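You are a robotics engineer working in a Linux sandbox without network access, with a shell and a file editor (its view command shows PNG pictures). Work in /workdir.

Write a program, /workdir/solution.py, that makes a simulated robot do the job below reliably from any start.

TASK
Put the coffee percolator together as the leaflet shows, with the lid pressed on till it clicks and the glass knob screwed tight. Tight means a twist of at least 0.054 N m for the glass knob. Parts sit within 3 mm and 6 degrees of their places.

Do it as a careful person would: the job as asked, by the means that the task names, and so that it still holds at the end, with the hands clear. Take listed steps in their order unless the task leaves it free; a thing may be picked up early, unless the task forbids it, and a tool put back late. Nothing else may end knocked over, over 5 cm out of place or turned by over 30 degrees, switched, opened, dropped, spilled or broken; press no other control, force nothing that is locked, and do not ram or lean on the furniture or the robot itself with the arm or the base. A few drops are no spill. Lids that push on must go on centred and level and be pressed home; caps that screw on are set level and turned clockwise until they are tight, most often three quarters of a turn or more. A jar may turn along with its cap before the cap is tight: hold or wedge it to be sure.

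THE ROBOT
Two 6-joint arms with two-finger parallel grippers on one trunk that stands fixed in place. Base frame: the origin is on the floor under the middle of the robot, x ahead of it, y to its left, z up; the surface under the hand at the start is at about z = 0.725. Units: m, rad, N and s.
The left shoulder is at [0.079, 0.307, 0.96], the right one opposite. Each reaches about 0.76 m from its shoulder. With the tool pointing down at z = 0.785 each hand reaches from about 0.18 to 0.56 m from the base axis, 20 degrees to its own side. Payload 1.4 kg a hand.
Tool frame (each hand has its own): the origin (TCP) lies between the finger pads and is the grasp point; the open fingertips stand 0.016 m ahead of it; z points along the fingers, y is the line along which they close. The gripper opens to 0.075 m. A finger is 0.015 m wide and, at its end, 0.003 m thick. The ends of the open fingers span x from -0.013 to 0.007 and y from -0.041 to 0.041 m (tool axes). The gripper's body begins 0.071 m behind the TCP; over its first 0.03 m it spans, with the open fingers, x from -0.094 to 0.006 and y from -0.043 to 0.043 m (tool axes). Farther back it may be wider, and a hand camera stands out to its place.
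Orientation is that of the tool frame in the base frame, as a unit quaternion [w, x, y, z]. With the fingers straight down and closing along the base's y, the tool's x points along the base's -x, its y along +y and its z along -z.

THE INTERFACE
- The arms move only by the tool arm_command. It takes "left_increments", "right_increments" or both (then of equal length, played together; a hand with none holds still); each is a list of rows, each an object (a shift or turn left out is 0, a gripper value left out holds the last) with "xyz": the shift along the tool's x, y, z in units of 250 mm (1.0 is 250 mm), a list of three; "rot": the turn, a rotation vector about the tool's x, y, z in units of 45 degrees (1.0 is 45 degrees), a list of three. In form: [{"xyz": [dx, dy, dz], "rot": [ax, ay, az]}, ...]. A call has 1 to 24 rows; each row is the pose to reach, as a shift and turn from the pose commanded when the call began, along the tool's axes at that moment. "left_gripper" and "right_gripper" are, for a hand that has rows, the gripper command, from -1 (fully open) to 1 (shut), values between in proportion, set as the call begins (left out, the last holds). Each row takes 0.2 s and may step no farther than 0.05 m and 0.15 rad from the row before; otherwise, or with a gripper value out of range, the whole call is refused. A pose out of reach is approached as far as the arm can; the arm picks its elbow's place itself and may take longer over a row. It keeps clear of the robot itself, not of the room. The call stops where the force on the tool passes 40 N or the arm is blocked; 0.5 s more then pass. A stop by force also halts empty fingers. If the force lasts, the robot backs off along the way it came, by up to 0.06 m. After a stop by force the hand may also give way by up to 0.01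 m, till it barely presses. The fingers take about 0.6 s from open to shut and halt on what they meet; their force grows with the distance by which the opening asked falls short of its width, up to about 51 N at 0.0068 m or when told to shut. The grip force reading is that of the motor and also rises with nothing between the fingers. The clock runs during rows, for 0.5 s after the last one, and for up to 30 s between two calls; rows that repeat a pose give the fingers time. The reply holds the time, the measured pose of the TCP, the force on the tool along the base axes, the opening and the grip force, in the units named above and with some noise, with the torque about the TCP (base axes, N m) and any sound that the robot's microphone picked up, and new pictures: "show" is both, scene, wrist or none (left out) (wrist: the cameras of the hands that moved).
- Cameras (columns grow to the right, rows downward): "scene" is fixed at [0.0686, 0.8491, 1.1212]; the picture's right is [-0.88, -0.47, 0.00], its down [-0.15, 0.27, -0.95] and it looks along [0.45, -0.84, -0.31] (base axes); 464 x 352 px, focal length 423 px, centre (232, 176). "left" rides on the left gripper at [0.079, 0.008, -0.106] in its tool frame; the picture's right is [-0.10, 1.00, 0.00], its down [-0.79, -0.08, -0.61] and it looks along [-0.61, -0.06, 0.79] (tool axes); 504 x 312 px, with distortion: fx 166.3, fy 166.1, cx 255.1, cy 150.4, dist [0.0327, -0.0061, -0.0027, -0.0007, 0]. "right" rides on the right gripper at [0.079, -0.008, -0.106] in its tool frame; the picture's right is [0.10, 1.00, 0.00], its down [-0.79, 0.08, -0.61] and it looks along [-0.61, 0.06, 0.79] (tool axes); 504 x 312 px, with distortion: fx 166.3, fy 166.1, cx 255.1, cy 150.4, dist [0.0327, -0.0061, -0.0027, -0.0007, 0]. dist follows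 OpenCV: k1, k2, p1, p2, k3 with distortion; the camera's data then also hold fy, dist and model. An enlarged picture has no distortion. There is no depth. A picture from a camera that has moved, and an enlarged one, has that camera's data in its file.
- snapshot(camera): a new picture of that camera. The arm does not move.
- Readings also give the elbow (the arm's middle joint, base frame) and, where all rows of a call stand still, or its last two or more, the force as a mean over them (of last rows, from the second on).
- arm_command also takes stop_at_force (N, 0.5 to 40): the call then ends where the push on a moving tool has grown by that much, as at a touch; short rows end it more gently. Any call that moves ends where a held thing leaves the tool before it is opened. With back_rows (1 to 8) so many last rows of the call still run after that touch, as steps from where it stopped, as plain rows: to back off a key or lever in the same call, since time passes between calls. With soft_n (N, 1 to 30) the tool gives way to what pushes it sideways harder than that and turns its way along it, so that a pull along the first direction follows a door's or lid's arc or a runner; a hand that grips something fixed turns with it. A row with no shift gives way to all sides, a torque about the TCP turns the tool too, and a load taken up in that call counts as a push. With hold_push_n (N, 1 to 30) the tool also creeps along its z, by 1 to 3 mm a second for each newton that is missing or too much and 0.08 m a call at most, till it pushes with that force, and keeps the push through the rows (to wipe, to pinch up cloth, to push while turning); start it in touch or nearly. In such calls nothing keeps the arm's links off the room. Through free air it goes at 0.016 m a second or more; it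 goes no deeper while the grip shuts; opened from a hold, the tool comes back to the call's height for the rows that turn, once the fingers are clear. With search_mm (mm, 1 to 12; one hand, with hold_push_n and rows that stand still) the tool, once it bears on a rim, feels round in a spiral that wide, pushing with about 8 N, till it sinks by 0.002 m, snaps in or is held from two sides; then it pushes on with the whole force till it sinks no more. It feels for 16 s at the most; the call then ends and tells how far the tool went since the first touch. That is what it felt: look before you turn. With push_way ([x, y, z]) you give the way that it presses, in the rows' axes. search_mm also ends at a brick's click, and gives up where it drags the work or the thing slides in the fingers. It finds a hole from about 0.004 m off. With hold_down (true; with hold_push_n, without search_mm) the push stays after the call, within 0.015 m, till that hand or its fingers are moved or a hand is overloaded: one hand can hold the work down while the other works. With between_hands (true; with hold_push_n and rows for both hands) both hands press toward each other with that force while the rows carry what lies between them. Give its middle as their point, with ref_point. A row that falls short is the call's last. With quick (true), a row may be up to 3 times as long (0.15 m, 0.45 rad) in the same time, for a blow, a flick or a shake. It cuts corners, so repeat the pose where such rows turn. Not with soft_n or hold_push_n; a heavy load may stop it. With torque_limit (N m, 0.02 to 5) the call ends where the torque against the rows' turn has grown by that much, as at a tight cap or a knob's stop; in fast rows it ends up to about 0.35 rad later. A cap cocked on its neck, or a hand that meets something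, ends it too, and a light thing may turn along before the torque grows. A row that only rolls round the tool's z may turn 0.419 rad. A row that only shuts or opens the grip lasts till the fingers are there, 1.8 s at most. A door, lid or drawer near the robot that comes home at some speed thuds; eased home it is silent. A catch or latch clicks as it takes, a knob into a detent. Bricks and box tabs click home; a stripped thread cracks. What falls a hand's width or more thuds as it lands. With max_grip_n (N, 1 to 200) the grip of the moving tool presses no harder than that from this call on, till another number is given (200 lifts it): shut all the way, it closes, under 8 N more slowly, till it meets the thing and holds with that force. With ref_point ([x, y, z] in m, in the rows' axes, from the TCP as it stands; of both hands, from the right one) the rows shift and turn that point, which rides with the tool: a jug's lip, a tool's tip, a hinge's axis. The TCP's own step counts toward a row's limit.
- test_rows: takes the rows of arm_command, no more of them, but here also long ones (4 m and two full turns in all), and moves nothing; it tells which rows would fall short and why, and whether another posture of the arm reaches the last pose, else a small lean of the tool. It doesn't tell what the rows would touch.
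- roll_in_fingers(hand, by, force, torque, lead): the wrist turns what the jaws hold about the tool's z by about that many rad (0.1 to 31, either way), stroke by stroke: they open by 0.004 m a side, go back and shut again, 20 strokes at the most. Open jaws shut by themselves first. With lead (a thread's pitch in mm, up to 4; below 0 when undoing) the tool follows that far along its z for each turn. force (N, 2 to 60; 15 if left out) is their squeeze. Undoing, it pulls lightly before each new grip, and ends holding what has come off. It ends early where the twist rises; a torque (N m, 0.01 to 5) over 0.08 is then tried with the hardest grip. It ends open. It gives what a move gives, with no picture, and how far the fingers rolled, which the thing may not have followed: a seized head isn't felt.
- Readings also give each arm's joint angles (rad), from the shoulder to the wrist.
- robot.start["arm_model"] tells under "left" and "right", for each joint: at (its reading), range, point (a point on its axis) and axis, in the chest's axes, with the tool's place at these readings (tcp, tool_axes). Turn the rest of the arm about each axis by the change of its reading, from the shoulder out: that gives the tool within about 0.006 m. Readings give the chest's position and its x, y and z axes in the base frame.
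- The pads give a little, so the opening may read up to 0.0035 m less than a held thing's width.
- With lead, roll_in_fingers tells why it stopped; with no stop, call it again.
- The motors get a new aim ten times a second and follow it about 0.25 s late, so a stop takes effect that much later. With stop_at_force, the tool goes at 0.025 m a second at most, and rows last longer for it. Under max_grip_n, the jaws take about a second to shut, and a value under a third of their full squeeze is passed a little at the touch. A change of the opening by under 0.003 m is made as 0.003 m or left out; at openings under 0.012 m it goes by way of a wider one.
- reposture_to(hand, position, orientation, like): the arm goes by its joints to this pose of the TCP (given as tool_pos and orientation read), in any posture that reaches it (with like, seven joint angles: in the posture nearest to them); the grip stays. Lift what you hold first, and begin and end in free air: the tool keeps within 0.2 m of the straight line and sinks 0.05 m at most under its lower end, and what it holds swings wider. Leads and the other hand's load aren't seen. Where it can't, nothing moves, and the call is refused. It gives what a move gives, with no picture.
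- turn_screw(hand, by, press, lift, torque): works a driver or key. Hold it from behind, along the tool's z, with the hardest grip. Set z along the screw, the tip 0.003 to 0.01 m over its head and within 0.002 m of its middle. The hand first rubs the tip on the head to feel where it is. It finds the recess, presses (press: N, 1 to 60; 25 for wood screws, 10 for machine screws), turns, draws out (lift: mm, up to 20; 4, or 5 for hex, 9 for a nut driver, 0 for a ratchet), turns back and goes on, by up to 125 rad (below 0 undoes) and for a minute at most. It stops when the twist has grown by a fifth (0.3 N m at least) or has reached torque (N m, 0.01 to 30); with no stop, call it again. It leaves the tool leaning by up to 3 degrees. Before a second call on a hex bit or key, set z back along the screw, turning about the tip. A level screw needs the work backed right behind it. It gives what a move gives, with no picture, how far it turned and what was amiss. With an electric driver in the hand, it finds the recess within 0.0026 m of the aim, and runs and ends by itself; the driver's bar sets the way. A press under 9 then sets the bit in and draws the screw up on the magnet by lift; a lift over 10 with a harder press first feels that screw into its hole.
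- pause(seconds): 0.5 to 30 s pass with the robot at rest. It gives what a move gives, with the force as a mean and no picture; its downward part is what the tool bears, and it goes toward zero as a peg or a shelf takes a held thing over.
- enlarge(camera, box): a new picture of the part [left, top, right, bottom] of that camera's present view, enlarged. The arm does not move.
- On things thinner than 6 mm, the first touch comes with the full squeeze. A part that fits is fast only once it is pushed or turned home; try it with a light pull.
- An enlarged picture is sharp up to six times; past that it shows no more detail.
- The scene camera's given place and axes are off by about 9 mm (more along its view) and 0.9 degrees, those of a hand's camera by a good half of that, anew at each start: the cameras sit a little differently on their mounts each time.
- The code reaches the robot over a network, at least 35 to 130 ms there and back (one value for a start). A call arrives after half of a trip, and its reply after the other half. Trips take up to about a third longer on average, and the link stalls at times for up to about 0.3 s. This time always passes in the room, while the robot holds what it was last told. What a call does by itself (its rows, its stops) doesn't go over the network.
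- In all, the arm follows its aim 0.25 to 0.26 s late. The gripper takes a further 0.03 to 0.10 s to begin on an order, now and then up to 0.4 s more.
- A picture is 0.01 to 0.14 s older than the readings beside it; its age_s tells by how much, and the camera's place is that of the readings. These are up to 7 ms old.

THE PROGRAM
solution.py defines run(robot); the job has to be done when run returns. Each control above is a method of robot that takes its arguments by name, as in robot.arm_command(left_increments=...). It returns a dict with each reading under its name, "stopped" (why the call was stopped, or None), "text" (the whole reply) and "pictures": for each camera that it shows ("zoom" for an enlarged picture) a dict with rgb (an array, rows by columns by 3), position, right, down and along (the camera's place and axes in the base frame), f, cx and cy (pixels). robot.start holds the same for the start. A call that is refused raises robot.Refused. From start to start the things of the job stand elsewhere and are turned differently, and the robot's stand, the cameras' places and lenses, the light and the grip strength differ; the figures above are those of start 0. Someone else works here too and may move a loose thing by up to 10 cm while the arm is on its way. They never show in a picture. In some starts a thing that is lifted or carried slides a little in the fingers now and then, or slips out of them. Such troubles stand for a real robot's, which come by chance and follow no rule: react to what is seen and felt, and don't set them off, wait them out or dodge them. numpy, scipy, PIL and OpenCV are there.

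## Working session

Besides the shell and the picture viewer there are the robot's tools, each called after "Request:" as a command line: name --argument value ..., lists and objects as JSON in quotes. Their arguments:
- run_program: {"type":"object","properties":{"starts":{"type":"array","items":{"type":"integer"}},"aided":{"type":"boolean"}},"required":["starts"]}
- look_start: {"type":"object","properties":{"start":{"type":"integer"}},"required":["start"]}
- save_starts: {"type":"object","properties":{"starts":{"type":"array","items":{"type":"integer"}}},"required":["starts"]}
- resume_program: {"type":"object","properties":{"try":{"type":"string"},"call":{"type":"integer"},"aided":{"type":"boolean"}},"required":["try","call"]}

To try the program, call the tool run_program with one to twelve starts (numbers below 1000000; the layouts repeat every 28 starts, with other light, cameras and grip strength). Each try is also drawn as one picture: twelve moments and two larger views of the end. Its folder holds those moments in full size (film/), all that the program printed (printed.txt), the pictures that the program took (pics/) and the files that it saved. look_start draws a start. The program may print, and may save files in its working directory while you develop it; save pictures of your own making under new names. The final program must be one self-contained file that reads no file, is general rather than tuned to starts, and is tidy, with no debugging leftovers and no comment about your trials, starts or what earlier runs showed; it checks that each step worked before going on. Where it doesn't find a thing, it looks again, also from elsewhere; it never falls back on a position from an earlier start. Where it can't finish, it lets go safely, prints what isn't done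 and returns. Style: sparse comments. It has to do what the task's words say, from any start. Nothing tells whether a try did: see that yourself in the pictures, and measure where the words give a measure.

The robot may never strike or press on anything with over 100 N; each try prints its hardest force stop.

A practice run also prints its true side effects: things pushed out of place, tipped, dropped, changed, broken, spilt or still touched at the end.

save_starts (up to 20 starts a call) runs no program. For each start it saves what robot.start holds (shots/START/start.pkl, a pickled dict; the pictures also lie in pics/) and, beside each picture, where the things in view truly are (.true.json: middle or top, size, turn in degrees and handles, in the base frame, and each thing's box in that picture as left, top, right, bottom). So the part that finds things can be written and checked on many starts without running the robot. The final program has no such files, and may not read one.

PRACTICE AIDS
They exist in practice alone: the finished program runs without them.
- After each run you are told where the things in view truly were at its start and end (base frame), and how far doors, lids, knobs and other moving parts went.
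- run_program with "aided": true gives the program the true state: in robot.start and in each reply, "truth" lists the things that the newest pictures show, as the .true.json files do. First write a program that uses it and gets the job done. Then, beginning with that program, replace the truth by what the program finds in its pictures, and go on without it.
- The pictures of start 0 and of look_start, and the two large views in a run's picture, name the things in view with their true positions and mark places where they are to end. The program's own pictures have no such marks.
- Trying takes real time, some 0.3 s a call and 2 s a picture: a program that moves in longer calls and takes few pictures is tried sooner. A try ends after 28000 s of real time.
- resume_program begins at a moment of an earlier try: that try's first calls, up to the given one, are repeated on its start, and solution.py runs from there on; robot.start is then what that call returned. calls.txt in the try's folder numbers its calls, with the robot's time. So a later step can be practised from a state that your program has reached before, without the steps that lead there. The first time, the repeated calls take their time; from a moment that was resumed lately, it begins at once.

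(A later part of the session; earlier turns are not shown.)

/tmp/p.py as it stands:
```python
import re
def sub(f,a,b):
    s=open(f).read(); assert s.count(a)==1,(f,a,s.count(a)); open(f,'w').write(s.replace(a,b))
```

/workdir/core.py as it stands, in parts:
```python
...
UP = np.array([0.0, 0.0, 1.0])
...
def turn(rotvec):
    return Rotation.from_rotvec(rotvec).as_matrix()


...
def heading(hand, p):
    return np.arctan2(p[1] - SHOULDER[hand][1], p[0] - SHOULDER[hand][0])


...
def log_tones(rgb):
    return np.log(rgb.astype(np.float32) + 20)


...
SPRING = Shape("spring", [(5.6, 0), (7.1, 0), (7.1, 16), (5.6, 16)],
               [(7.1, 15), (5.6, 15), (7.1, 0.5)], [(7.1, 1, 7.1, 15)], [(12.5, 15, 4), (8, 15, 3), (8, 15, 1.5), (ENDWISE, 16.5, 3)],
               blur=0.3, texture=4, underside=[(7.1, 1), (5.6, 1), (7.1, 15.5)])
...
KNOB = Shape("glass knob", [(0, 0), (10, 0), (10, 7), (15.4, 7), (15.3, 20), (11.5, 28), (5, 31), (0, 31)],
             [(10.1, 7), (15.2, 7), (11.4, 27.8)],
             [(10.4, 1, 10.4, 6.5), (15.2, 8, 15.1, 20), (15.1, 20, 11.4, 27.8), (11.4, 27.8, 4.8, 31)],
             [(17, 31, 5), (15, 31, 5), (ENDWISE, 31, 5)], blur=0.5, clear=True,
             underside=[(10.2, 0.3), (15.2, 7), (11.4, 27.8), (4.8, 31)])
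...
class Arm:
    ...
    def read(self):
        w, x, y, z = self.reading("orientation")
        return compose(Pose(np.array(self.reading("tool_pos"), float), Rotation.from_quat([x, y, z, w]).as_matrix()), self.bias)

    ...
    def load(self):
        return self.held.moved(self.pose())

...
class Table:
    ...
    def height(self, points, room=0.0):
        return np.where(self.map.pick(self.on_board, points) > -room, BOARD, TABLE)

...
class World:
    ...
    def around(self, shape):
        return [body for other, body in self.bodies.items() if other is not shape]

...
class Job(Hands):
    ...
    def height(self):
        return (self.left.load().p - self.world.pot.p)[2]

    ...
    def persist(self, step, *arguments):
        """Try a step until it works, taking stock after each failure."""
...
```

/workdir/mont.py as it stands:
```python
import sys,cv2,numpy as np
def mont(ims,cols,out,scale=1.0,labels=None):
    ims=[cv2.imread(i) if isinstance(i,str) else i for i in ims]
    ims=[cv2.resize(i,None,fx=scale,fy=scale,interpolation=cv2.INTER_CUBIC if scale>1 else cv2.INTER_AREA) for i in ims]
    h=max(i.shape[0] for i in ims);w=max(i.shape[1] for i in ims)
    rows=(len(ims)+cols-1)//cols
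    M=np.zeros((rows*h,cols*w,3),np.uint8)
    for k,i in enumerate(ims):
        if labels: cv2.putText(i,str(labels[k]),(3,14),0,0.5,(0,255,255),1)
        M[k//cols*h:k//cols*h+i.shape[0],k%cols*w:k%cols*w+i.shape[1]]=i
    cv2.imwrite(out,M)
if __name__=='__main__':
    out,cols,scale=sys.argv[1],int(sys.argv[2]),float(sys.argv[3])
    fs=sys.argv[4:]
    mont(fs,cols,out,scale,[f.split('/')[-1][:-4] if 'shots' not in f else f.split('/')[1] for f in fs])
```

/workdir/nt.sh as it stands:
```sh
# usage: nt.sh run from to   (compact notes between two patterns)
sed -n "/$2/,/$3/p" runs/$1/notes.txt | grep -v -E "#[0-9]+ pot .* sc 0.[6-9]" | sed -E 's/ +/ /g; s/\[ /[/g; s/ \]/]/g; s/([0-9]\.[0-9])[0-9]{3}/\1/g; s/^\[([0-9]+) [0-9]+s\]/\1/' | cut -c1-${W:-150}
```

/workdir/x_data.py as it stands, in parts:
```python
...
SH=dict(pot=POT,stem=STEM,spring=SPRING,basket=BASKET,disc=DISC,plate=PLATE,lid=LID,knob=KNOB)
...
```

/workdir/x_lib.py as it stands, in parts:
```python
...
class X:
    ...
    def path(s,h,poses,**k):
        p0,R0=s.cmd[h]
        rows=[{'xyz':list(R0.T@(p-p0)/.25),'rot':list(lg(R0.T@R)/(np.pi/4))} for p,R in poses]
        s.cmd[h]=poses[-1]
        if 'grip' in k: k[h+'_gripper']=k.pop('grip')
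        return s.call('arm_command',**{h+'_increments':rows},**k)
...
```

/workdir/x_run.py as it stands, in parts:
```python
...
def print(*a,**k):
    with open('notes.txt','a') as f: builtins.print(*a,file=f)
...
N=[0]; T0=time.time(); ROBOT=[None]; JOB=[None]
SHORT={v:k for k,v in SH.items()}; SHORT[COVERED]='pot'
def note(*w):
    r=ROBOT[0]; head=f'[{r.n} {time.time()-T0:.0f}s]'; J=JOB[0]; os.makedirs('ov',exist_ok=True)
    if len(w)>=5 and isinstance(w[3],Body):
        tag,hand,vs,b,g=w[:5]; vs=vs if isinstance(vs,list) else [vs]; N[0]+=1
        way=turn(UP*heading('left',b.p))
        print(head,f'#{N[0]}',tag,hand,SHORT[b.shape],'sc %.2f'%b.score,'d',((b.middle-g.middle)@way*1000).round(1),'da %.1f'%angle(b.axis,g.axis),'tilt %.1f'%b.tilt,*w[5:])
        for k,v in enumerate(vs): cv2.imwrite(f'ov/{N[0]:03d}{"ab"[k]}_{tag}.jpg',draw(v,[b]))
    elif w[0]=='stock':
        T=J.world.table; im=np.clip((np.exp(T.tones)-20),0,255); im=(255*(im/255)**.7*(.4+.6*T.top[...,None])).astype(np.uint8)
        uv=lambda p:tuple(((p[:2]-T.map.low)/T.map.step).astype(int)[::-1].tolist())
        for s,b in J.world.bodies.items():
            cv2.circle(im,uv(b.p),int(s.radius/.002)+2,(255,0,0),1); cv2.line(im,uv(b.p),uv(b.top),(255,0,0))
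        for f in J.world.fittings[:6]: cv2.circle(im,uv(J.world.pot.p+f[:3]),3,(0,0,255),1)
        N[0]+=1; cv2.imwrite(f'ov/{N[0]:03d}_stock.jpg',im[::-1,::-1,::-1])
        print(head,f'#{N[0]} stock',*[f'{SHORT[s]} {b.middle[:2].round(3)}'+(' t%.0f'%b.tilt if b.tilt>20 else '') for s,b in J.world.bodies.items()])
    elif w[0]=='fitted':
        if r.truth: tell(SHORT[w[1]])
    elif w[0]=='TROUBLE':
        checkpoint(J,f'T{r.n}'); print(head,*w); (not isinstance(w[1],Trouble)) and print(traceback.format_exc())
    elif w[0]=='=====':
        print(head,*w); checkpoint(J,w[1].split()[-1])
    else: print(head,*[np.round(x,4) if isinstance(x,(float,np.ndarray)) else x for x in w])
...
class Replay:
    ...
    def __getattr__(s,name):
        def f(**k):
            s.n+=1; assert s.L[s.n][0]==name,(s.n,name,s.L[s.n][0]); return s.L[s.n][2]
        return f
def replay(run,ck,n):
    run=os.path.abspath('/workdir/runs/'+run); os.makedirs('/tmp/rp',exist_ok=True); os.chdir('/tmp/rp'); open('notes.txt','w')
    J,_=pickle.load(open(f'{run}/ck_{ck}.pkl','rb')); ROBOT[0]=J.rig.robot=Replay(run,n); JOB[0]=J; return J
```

View /tmp/m.png

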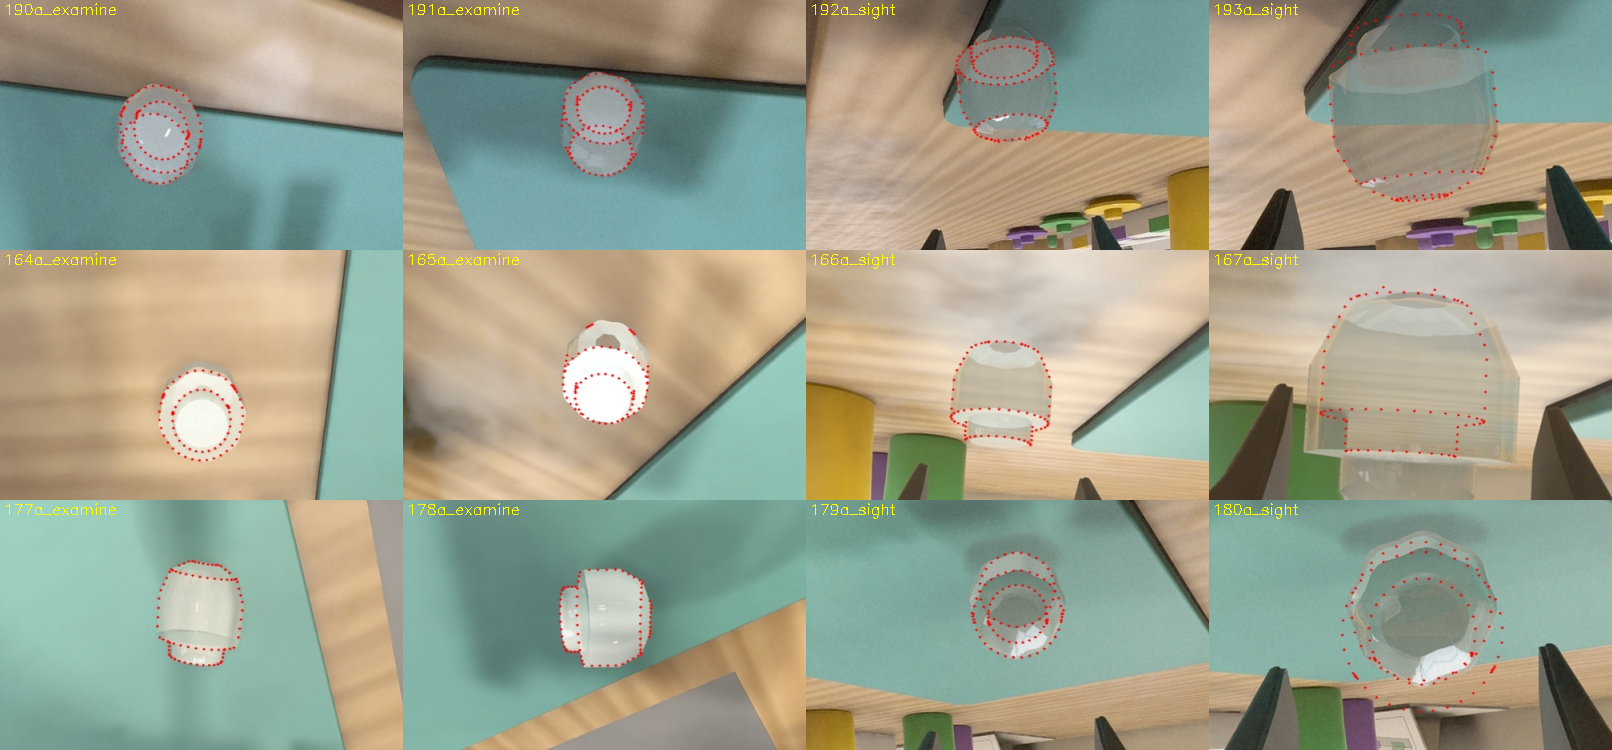

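```bash
cd /workdir && for s in 2 3; do echo "--- $s"; W=130 ./nt.sh 024_start$s "===== knob" "XXXX" | head -36; done; grep -H -B3 TROUBLE runs/024_start9/notes.txt | cut -c1-170;  for s in 2 3 11; do sed '/===== knob/q' runs/024_start$s/notes.txt | grep -E "TROUBLE|=====" | cut -c1-150; done
```

```text
--- 2
407 ===== knob
411 #160 examine right knob sc 0.54 d [2.7 -1.3 3.] da 0.6 tilt 0.6 [0.54 0.49 0.46]
414 #161 examine right knob sc 0.55 d [2.7 -1.1 1.5] da 0.8 tilt 0.8 [0.55 0.45 0.43]
414 offset [0. -2. 0.] 8.7005
414 plan left 0 20 None
419 #162 sight left knob sc 0.57 d [-3.8 -3. -3.8] da 0.8 tilt 0.8
421 #163 sight left knob sc 0.59 d [3.3 -1.2 -4.9] da 1.0 tilt 1.0
423 gripped 0.0 [-0.4 0.9 1.0]
423 TROUBLE the grip on the glass knob missed
453 #164 stock pot [0.544 0.178] knob [0.366 -0.202]
457 #165 examine right knob sc 0.50 d [2.7 -1.5 1.3] da 89.2 tilt 89.2 [0.21 0.28 0.5]
460 #166 examine right knob sc 0.40 d [2.9 0.2 -1.6] da 91.2 tilt 91.2 [0.21 0.27 0.4]
460 offset [2. -2. 0.] 27.598
464 #167 examine left knob sc 0.23 d [5.1 15.9 -1.] da 90.9 tilt 90.9 [0.19 0.16 0.23]
467 #168 examine left knob sc 0.21 d [5.2 23.6 0.7] da 90.4 tilt 90.4 [0.16 0.2 0.21]
467 plan left 0 -40 (array([0.352, 0.096, 0.725]), array([0., 0., 1.]))
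473 #169 sight left knob sc 0.34 d [-2.2 -14.1 -1.] da 2.1 tilt 90.1
473 TROUBLE the glass knob is not where it was seen
504 #170 stock pot [0.539 0.175] knob [0.364 -0.2]
508 #171 examine right knob sc 0.54 d [5.4 -0.4 1.] da 89.3 tilt 89.3 [0.22 0.27 0.54]
511 #172 examine right knob sc 0.37 d [5.8 -0.3 -0.3] da 87.6 tilt 87.6 [0.23 0.27 0.37]
511 offset [4. 2. 0.] 27.598
515 #173 examine left knob sc 0.31 d [-19.9 12. -3.1] da 90.7 tilt 90.7 [0.3 0.15 0.31]
518 #174 examine left knob sc 0.24 d [-15.3 10.9 -6.8] da 89.9 tilt 89.9 [0.22 0.22 0.24]
521 #175 examine left knob sc 0.34 d [23.7 16.6 4.1] da 88.0 tilt 88.0 [0.21 0.31 0.34]
524 #176 examine left knob sc 0.41 d [27.2 7. 5.5] da 88.9 tilt 88.9 [0.23 0.28 0.41]
524 plan left 0 -35 (array([0.352, 0.096, 0.725]), array([0., 0., 1.]))
529 #177 sight left knob sc 0.34 d [0. -15.9 -0.3] da 6.5 tilt 87.1
529 TROUBLE the glass knob is not where it was seen
560 #178 stock pot [0.543 0.178] knob [0.364 -0.2]
564 #179 examine right knob sc 0.48 d [5.3 -0.1 0.3] da 89.6 tilt 89.6 [0.19 0.25 0.48]
567 #180 examine right knob sc 0.37 d [5.7 -0.6 0.2] da 87.5 tilt 87.5 [0.22 0.26 0.37]
567 offset [4. 0. 0.] 27.598
571 #181 examine left knob sc 0.25 d [-8.3 -24.7 -0.4] da 90.9 tilt 90.9 [0.15 0.11 0.25]
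574 #182 examine left knob sc 0.29 d [-3.1 -37.1 -1.7] da 91.0 tilt 91.0 [0.18 0.2 0.29]
577 #183 examine left knob sc 0.40 d [-10.8 21.4 0.5] da 89.1 tilt 89.1 [0.27 0.34 0.4]
--- 3
539 ===== knob
543 #163 examine left knob sc 0.71 d [9.9 3.6 3.3] da 175.8 tilt 175.8 [0.46 0.71 0.43]
546 #164 examine left knob sc 0.67 d [10.8 3.7 0.5] da 175.6 tilt 175.6 [0.42 0.67 0.47]
546 offset [-2. 2. 0.] -49.994
546 plan right 0 -135 (array([0.365, -0.088, 0.748]), array([-0.87, 0.5 , 0.]))
550 #165 sight right knob sc 0.58 d [1.4 -3.4 0.8] da 0.2 tilt 179.8
552 #166 sight right knob sc 0.61 d [1.5 -1.2 0.5] da 0.5 tilt 179.5
555 gripped 30.3 [-0.5 0.4 0.7]
557 #167 held right knob sc 0.66 d [-0.9 0.5 -0.1] da 15.1 tilt 164.7
560 #168 held right knob sc 0.64 d [0. -0. -0.2] da 0.0 tilt 89.8
562 press 2 None [0.3 -0.0 0.7] [-1.7, -1.7, 3.3] None
562 put down [0.6 0.8 -4.0]
568 #169 examine left knob sc 0.37 d [5.9 -2.9 -2.8] da 112.0 tilt 90.0 [0.27 0.36 0.37]
571 #170 examine left knob sc 0.36 d [1.3 -6.2 -1.] da 83.0 tilt 171.2 [0.31 0.36 0.34]
571 TROUBLE the glass knob is not where it was seen
601 #171 stock pot [0.312 0.089] knob [0.344 -0.078]
606 #172 examine left knob sc 0.35 d [6.5 -1.2 2.1] da 175.6 tilt 175.6 [0.25 0.35 0.31]
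609 #173 examine left knob sc 0.37 d [7. -0.5 -0.5] da 171.3 tilt 171.3 [0.32 0.37 0.33]
613 #174 examine right knob sc 0.24 d [21.9 23. 2.] da 6.0 tilt 6.0 [0.24 0.21 0.2]
616 #175 examine right knob sc 0.21 d [20.3 35.2 8.1] da 90.1 tilt 90.1 [0.14 0.15 0.21]
616 TROUBLE the glass knob is not where it was seen
646 #176 stock pot [0.308 0.089] knob [0.35 -0.086]
651 #177 examine left knob sc 0.58 d [2.6 2. -1.9] da 90.3 tilt 90.3 [0.26 0.43 0.58]
654 #178 examine left knob sc 0.33 d [-0.8 1.1 -1.3] da 90.1 tilt 90.1 [0.29 0.35 0.33]
654 offset [0. 0. 0.] 36.004
657 #179 examine left knob sc 0.65 d [23.1 13.5 5.] da 89.5 tilt 89.5 [0.53 0.45 0.65]
660 #180 examine left knob sc 0.53 d [30.4 20.1 5.] da 89.5 tilt 89.5 [0.46 0.42 0.53]
660 offset [0. 0. 0.] -272.43
663 #181 examine left knob sc 0.24 d [5.8 -23.2 -1.] da 90.3 tilt 90.3 [0.11 0.11 0.24]
666 #182 examine left knob sc 0.26 d [8.7 -33. -9.5] da 91.4 tilt 91.4 [0.2 0.25 0.26]
666 TROUBLE no grip on the glass knob
696 #183 stock pot [0.312 0.09] knob [0.344 -0.078]
701 #184 examine left knob sc 0.36 d [6.8 0.1 1.9] da 175.6 tilt 175.6 [0.28 0.36 0.31]
704 #185 examine left knob sc 0.35 d [8.9 -0.6 -0.5] da 174.9 tilt 174.9 [0.28 0.35 0.32]
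708 #186 examine right knob sc 0.28 d [22.1 25.7 0.2] da 90.3 tilt 90.3 [0.25 0.2 0.28]
711 #187 examine right knob sc 0.27 d [21.1 27.5 5.6] da 89.5 tilt 89.5 [0.19 0.18 0.27]
runs/024_start9/notes.txt-[371 851s] offset [0. 0. 0.] -68.0
runs/024_start9/notes.txt-[371 852s] plan left 0 20 None
runs/024_start9/notes.txt-[375 858s] #133 sight left lid sc 0.20 d [  0.6 -29.1   2.2] da 1.2 tilt 1.0
runs/024_start9/notes.txt:[375 858s] TROUBLE the lid is not where it was seen
[38 158s] ===== pump stem
[111 334s] ===== spring
[168 464s] ===== basket
[225 617s] ===== filter disc
[303 769s] ===== spreader plate
[365 893s] ===== lid
[407 1023s] ===== knob
[38 127s] ===== pump stem
[124 304s] ===== spring
[131 323s] TROUBLE the spring is not where it was seen
[171 399s] TROUBLE the spring is not where it was seen
[273 580s] ===== basket
[301 642s] TROUBLE no clear way for the hand
[379 796s] ===== filter disc
[449 940s] ===== spreader plate
[498 1059s] ===== lid
[539 1190s] ===== knob
[38 149s] ===== pump stem
[125 368s] ===== spring
[161 463s] TROUBLE the spring is not where it was seen
[294 715s] ===== basket
[344 814s] ===== filter disc
[440 1001s] ===== spreader plate
[518 1212s] ===== lid
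[590 1423s] ===== knob
```

```bash
cd /workdir && a=runs/024_start2/ov; o=runs/024_start3/ov; python3 mont.py /tmp/m.png 4 0.8 $a/161* $a/162* $a/163* $a/165* $a/166* $a/169* $o/167* $o/168* $o/169* $o/170* $o/177* $o/178* $o/179* $o/180* $o/176* $a/164*
```

```text
(no output)
```

View /tmp/m.png

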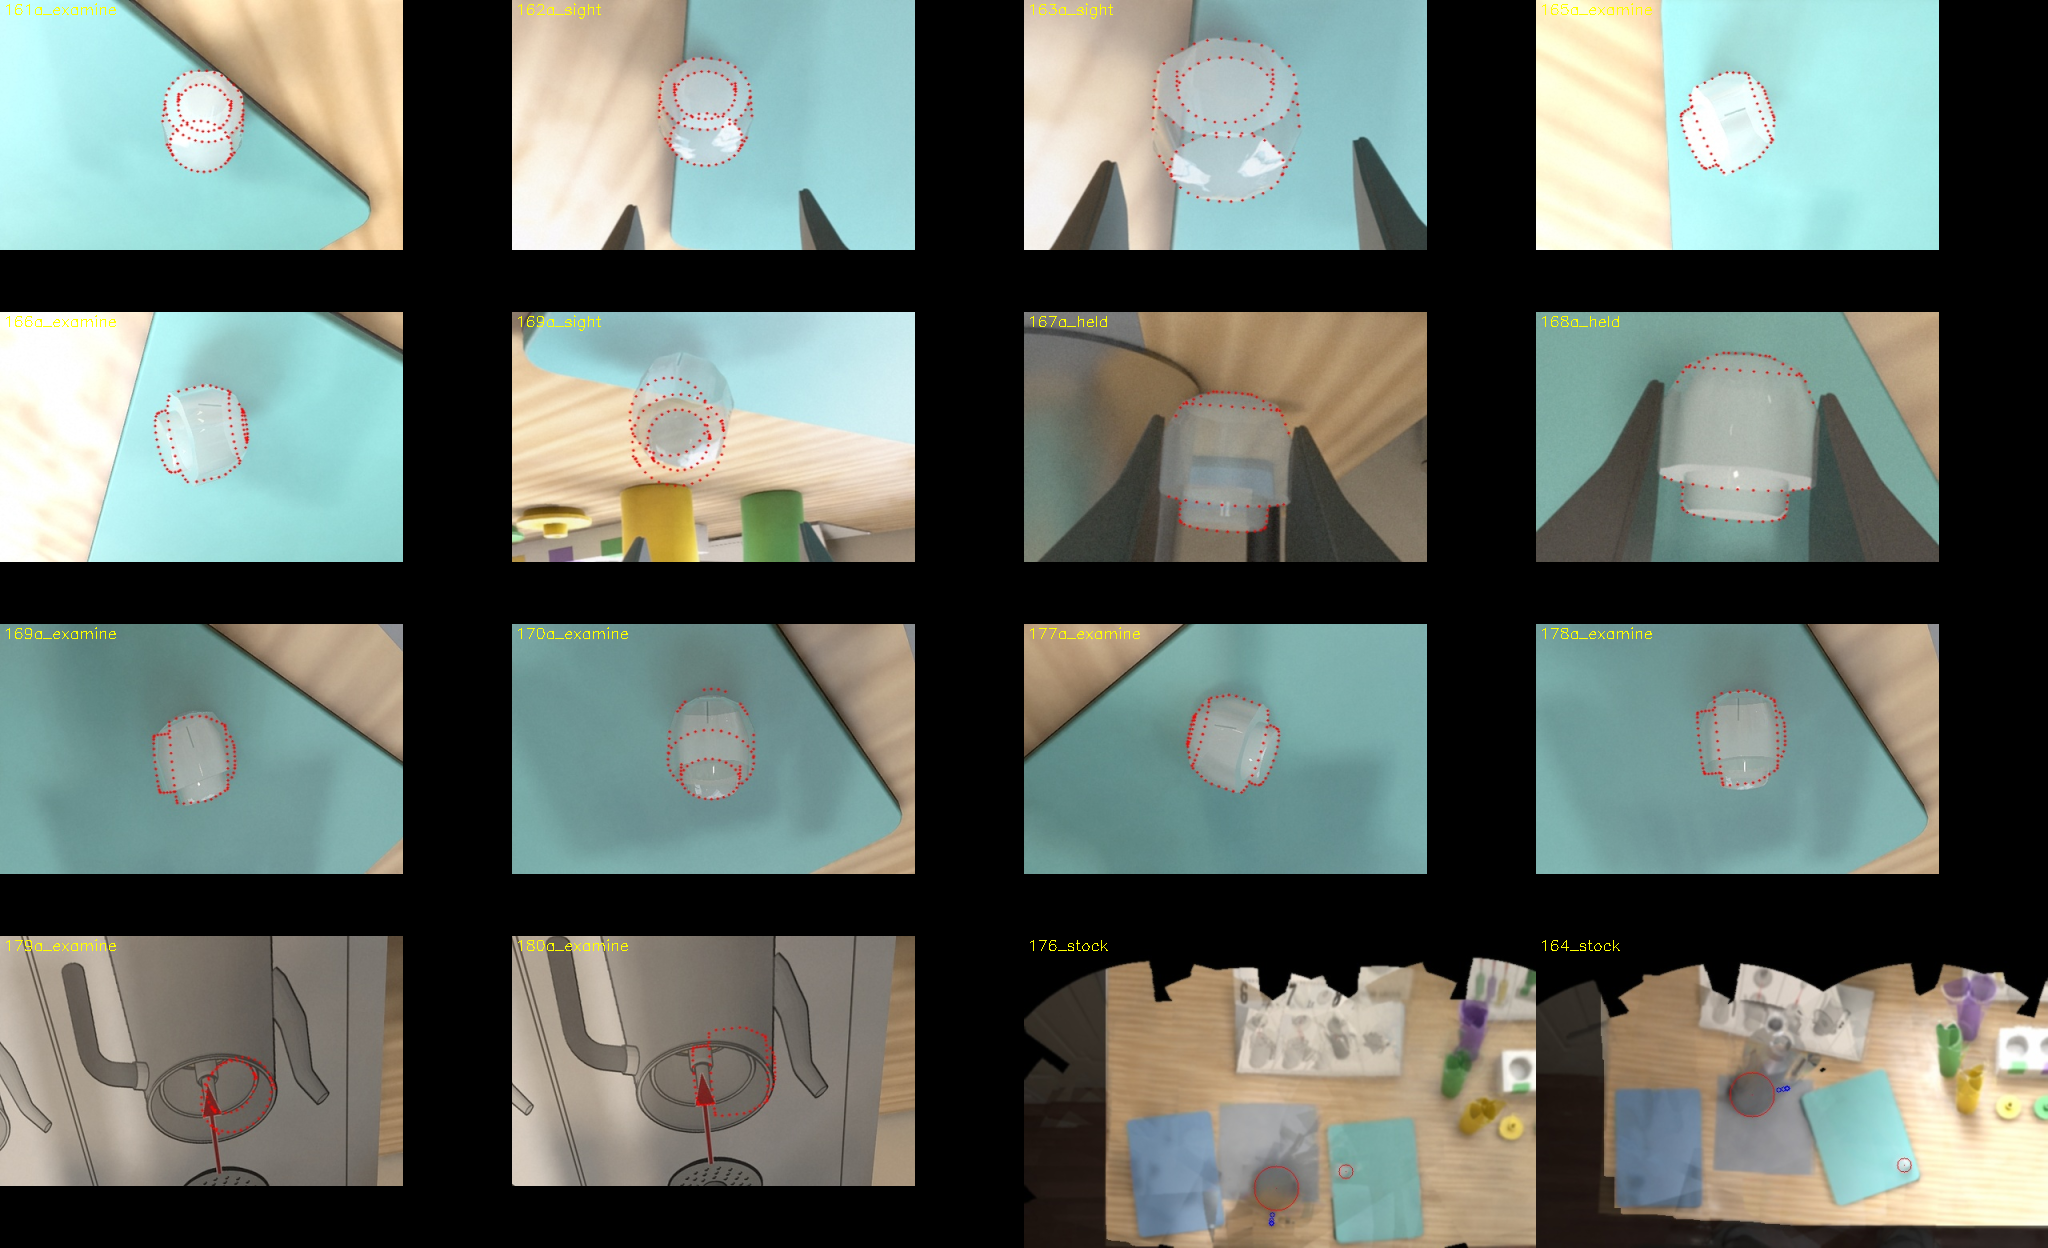

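```bash
cd /workdir && cat > /tmp/e2.py <<'E'
import sys; sys.path.insert(0,'/tmp')
from p import sub
f='x_run.py'
sub(f,"        way=turn(UP*heading('left',b.p))\n","""        way=turn(UP*heading('left',b.p))
        if b.shape in (KNOB,SPRING) or tag!='pot':
            with open('views.pkl','ab') as f: pickle.dump((N[0],r.n,tag,hand,[pack(v) for v in vs],b,g,J.world.around(b.shape),r.truth.get(NAMES[SHORT[b.shape]]),J.world.table.height(b.middle)),f)
""")
sub(f,"def note(*w):","""import copy as _cp
def pack(v):
    v=_cp.copy(v); v.smoothed={}; v.layers=None; v.calibration=None; return v
def views_of(path):
    f=open(path,'rb'); out=[]
    for _ in range(5000):
        try: e=pickle.load(f)
        except Exception: break
        out.append(e)
    return out
def fill(vs):
    vs=[_cp.copy(v) for v in vs]
    for v in vs: v.layers=log_tones(v.rgb); v.smoothed={}
    return vs
def note(*w):""")
sub(f,"            s.n+=1; assert s.L[s.n][0]==name,(s.n,name,s.L[s.n][0]); return s.L[s.n][2]","""            s.n+=1
            if s.n>=len(s.L) or s.L[s.n][0]!=name: raise KeyboardInterrupt((s.n,name))
            for t in s.L[s.n][2].get('truth') or []: s.truth[t['name']]=t
            return s.L[s.n][2]""")
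sub(f,"os.makedirs('/tmp/rp',exist_ok=True); os.chdir('/tmp/rp')","os.makedirs(to,exist_ok=True); os.chdir(to)")
sub(f,"def replay(run,ck,n):","def replay(run,ck,n,to='/tmp/rp'):")
E
python3 /tmp/e2.py; cat > x_r6.py <<'E'
from x_run import *
import sys,re
for a in sys.argv[1:]:
    s,part=a.split(':'); run=f'024_start{s}'
    n=int(re.search(r'\[(\d+) \d+s\] ===== '+part,open(f'/workdir/runs/{run}/notes.txt').read()).group(1))
    J=replay(run,part,n,f'/tmp/d/{s}_{part}')
    try: J.persist(J.screw_knob) if part=='knob' else J.persist(J.install,SH[part])
    except BaseException as e: builtins.print(a,repr(e))
E
export OMP_NUM_THREADS=1; rm -rf /tmp/d; (timeout 570 python3 x_r6.py 2:knob 3:knob 9:knob 3:spring > /tmp/a.log 2>&1 &) ; timeout 570 python3 x_r6.py 0:knob 11:knob 8:knob 11:spring; sleep 5; cat /tmp/a.log; ls -la /tmp/d/*/views.pkl
```

```text
0:knob Trouble('the grip on the glass knob missed')
11:knob Trouble('the grip on the glass knob missed')
-rw-r--r-- 1 agent agent 15218014 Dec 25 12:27 /tmp/d/0_knob/views.pkl
-rw-r--r-- 1 agent agent 19973594 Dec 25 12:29 /tmp/d/11_knob/views.pkl
-rw-r--r-- 1 agent agent 20479363 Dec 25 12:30 /tmp/d/11_spring/views.pkl
-rw-r--r-- 1 agent agent 17120188 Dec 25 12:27 /tmp/d/2_knob/views.pkl
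-rw-r--r-- 1 agent agent 19973511 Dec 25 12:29 /tmp/d/3_knob/views.pkl
-rw-r--r-- 1 agent agent  8575990 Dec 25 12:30 /tmp/d/3_spring/views.pkl
-rw-r--r-- 1 agent agent  5227150 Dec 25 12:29 /tmp/d/8_knob/views.pkl
-rw-r--r-- 1 agent agent  9026270 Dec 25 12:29 /tmp/d/9_knob/views.pkl
```

```bash
cd /workdir && W=130 ./nt.sh 024_start3 "===== spring" "===== filter" | grep -v -E "stem|aim" | head -60; W=130 ./nt.sh 024_start11 "===== spring" "===== basket" | grep -v -E "stem|aim" | head -44
```

```text
124 ===== spring
128 #24 examine right spring sc 0.67 d [10.2 5.7 1.2] da 3.5 tilt 3.5 [0.67 0.46]
131 #25 examine right spring sc 0.11 d [18.8 4.3 1.] da 4.2 tilt 4.2 [0.11 0.12]
131 TROUBLE the spring is not where it was seen
165 #27 examine right spring sc 0.70 d [2.8 -3.4 0.4] da 4.7 tilt 4.7 [0.7 0.4]
168 #28 examine right spring sc 0.68 d [3.2 -1.9 -3.4] da 0.3 tilt 0.3 [0.68 0.62]
168 offset [-12. 0. 0.] 16.0
168 plan right 0 -20 (array([0.352, -0.016, 0.725]), array([0., 0., 1.]))
171 #29 sight right spring sc 0.20 d [22.7 15.4 -0.] da 0.1 tilt 0.1
171 TROUBLE the spring is not where it was seen
208 #35 seated spring sc 0.37 d [-0. 0.1 -0.2] da 1.1 tilt 1.1
212 #36 examine right spring sc 0.72 d [11.4 6.9 -2.3] da 6.6 tilt 6.6 [0.72 0.42]
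215 #37 examine right spring sc 0.73 d [11.4 3.9 3.7] da 3.9 tilt 3.9 [0.73 0.69]
215 offset [0. 0. 0.] 74.0
215 plan left 0 20 None
222 #38 sight left spring sc 0.84 d [-8.3 -2.4 -0.5] da 1.4 tilt 1.4
224 press 2 None [0.2 -0.1 0.7] [-1.7, 4.9, 5.5] None
224 felt -2.4
227 #39 sight left spring sc 0.88 d [2.9 -0.1 -0.9] da 2.3 tilt 2.3
230 gripped 14.4 [0.7 -0.6 0.6]
232 #40 held left spring sc 0.93 d [-0.2 0.1 0.9] da 1.5 tilt 1.5
239 #45 held left spring sc 0.71 d [0.8 -0.4 -0.4] da 0.1 tilt 0.8
245 #49 held left spring sc 0.77 d [-0.1 -0.2 0.1] da 0.1 tilt 0.2
251 #53 held left spring sc 0.80 d [-0.1 -0.2 -0.] da 0.1 tilt 0.3
257 #57 held left spring sc 0.79 d [0.6 -0.3 -0.6] da 0.1 tilt 0.4
257 entered 131.3 [0.0 -0.2] 0.3
266 foot [-0.3 -0.3 67.1]
273 #63 seated spring sc 0.82 d [-0. -0.3 -0.1] da 2.1 tilt 2.1
 TRUTH spring [-2. 0.] [65. 81.] tilt 0 yaw -10.0 pot [0.325, 0.09, 0.792] 173.0 0
273 ===== basket
277 #65 examine left basket sc 0.84 d [7.4 -7.1 0.7] da 0.2 tilt 0.2 [0.84]
277 offset [-6. 4. 0.] 30.002
277 plan right 0 50 (array([0.368, 0.288, 0.733]), array([0., 0., 1.]))
283 #66 sight right basket sc 0.64 d [-9. 3.5 -4.2] da 0.5 tilt 0.7
285 #67 sight right basket sc 0.58 d [-2. -0. -2.3] da 0.3 tilt 0.9
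292 gripped 14.4 [0.0 -0.7 -0.5]
294 #68 held right basket sc 0.69 d [1.3 -3.1 -0.1] da 1.4 tilt 3.4
296 #69 held right basket sc 0.61 d [-0. -0.3 0.] da 0.2 tilt 4.5
299 press 2 None [0.3 0.2 0.7] [-0.6, 1.0, 5.7] None
299 put down [1.8 3.6 -2.3]
301 TROUBLE no clear way for the hand
336 #71 examine left basket sc 0.92 d [0.4 -0.5 -4.9] da 1.1 tilt 1.1 [0.92]
336 offset [0. -6. 0.] 52.0
336 plan left 0 20 None
339 #72 sight left basket sc 0.91 d [0.1 -0.7 0.5] da 0.1 tilt 1.0
341 #73 sight left basket sc 0.86 d [0.3 -0.4 0.2] da 0.0 tilt 1.0
344 gripped 14.4 [-0.3 0.1 -0.0]
346 #74 held left basket sc 0.85 d [0.3 0.1 0.3] da 0.0 tilt 1.3
353 #79 held left basket sc 0.61 d [0.7 0. -0.5] da 0.1 tilt 1.5
356 #83 held left basket sc 0.60 d [0.3 -0.1 -0.4] da 0.2 tilt 0.1
360 #86 held left basket sc 0.59 d [-0.3 0. 0.] da 0.3 tilt 0.3
365 #89 held left basket sc 0.66 d [-0.1 0.1 0.1] da 0.1 tilt 0.3
365 entered 133.6 [0.233 0.2] 0.2
372 foot [-0.5 0.7 82.4]
379 #94 seated basket sc 0.78 d [-0.6 -0.4 1.] da 1.0 tilt 1.0
 TRUTH basket [-2. 0.] [81. 121.] tilt 0 yaw -83.0 pot [0.325, 0.09, 0.792] 173.0 0
379 ===== filter disc
125 ===== spring
129 #25 examine right spring sc 0.72 d [18.2 -0.4 -1.4] da 90.0 tilt 90.0 [0.58 0.72]
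132 #26 examine right spring sc 0.73 d [18.4 -1.2 -0.2] da 90.4 tilt 90.4 [0.51 0.73]
132 offset [-8. 12. 0.] -22.002
132 plan right 3 -180 (array([0.391, 0.036, 0.732]), array([-0.87, -0.5 , 0.]))
137 #27 sight right spring sc 0.72 d [-4.5 -1.5 0.3] da 1.1 tilt 90.9
139 press 2 None [0.616 -0.0 0.7] [-1.7, -0.4, 5.1] None
139 felt 0.8
142 #28 sight right spring sc 0.69 d [-0.4 -1.7 -0.3] da 2.6 tilt 90.9
145 gripped 15.2 [0.2 0.3 0.0]
147 #29 held right spring sc 0.69 d [0.2 -0.3 0.4] da 0.1 tilt 91.1
150 #30 held right spring sc 0.82 d [-0.7 0.3 -0.5] da 0.9 tilt 90.4
152 press 2 None [0.3 0.0 0.7] [-1.3, -0.1, 4.9] None
152 put down [0.5 -0.2 5.282]
158 #31 examine left spring sc 0.11 d [-15.9 -16. -0.3] da 165.0 tilt 89.9 [0.1 0.11]
161 #32 examine left spring sc 0.13 d [1.2 -14.4 4.] da 73.4 tilt 90.1 [0.12 0.13]
161 TROUBLE the spring is not where it was seen
196 #34 examine left spring sc 0.70 d [1. 0.9 -1.2] da 90.5 tilt 90.5 [0.6 0.7]
199 #35 examine left spring sc 0.75 d [2.9 -1.8 -3.4] da 90.2 tilt 90.2 [0.65 0.75]
199 offset [-6. 4. 0.] -44.004
199 plan right 0 -50 (array([0.368, -0.128, 0.733]), array([0., 0., 1.]))
204 #36 sight right spring sc 0.73 d [1.7 2.8 0.7] da 0.9 tilt 89.0
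206 press 2 None [0.4 -0.0 0.7] [-1.6, 0.2, 5.0] None
206 felt -1.9
209 #37 sight right spring sc 0.80 d [1. -1. 1.4] da 1.9 tilt 88.1
212 gripped 13.7 [0.2 -0.1 0.0]
214 #38 held right spring sc 0.89 d [-0.4 -3.1 0.8] da 0.5 tilt 88.2
216 #39 held right spring sc 0.87 d [-0. 0.3 -0.1] da 0.2 tilt 10.3
218 press 2 None [0.3 -0.1 0.7] [-2.2, 2.4, 4.9] None
218 put down [-0.605 -1.3 8.4]
223 #40 examine right spring sc 0.66 d [-0.5 -0.6 -3.2] da 1.4 tilt 1.4 [0.66 0.49]
226 #41 examine right spring sc 0.73 d [-1.4 -4.4 3.4] da 3.6 tilt 3.6 [0.73 0.72]
226 offset [4. 6. 0.] 25.998
226 plan left 0 20 None
231 #42 sight left spring sc 0.86 d [0.6 -1.4 -0.7] da 1.4 tilt 1.4
233 press 2 None [0.3 -0.1 0.7] [-0.7, 2.3, 6.1] None
233 felt -8.3
236 #43 sight left spring sc 0.92 d [3. -2.6 3.6] da 0.7 tilt 0.7
241 gripped 14.0 [-0.5 0.8 -1.0]
243 #44 held left spring sc 0.85 d [0. -0.2 0.1] da 0.1 tilt 0.2
250 #49 held left spring sc 0.71 d [-0.4 0.3 0.3] da 0.0 tilt 1.0
258 #53 held left spring sc 0.68 d [0.1 -0.6 -1.2] da 0.0 tilt 0.1
265 #57 held left spring sc 0.71 d [-0.6 0.4 -0.4] da 0.0 tilt 0.2
272 #61 held left spring sc 0.72 d [0.5 -0.4 0.1] da 0.0 tilt 0.2
```

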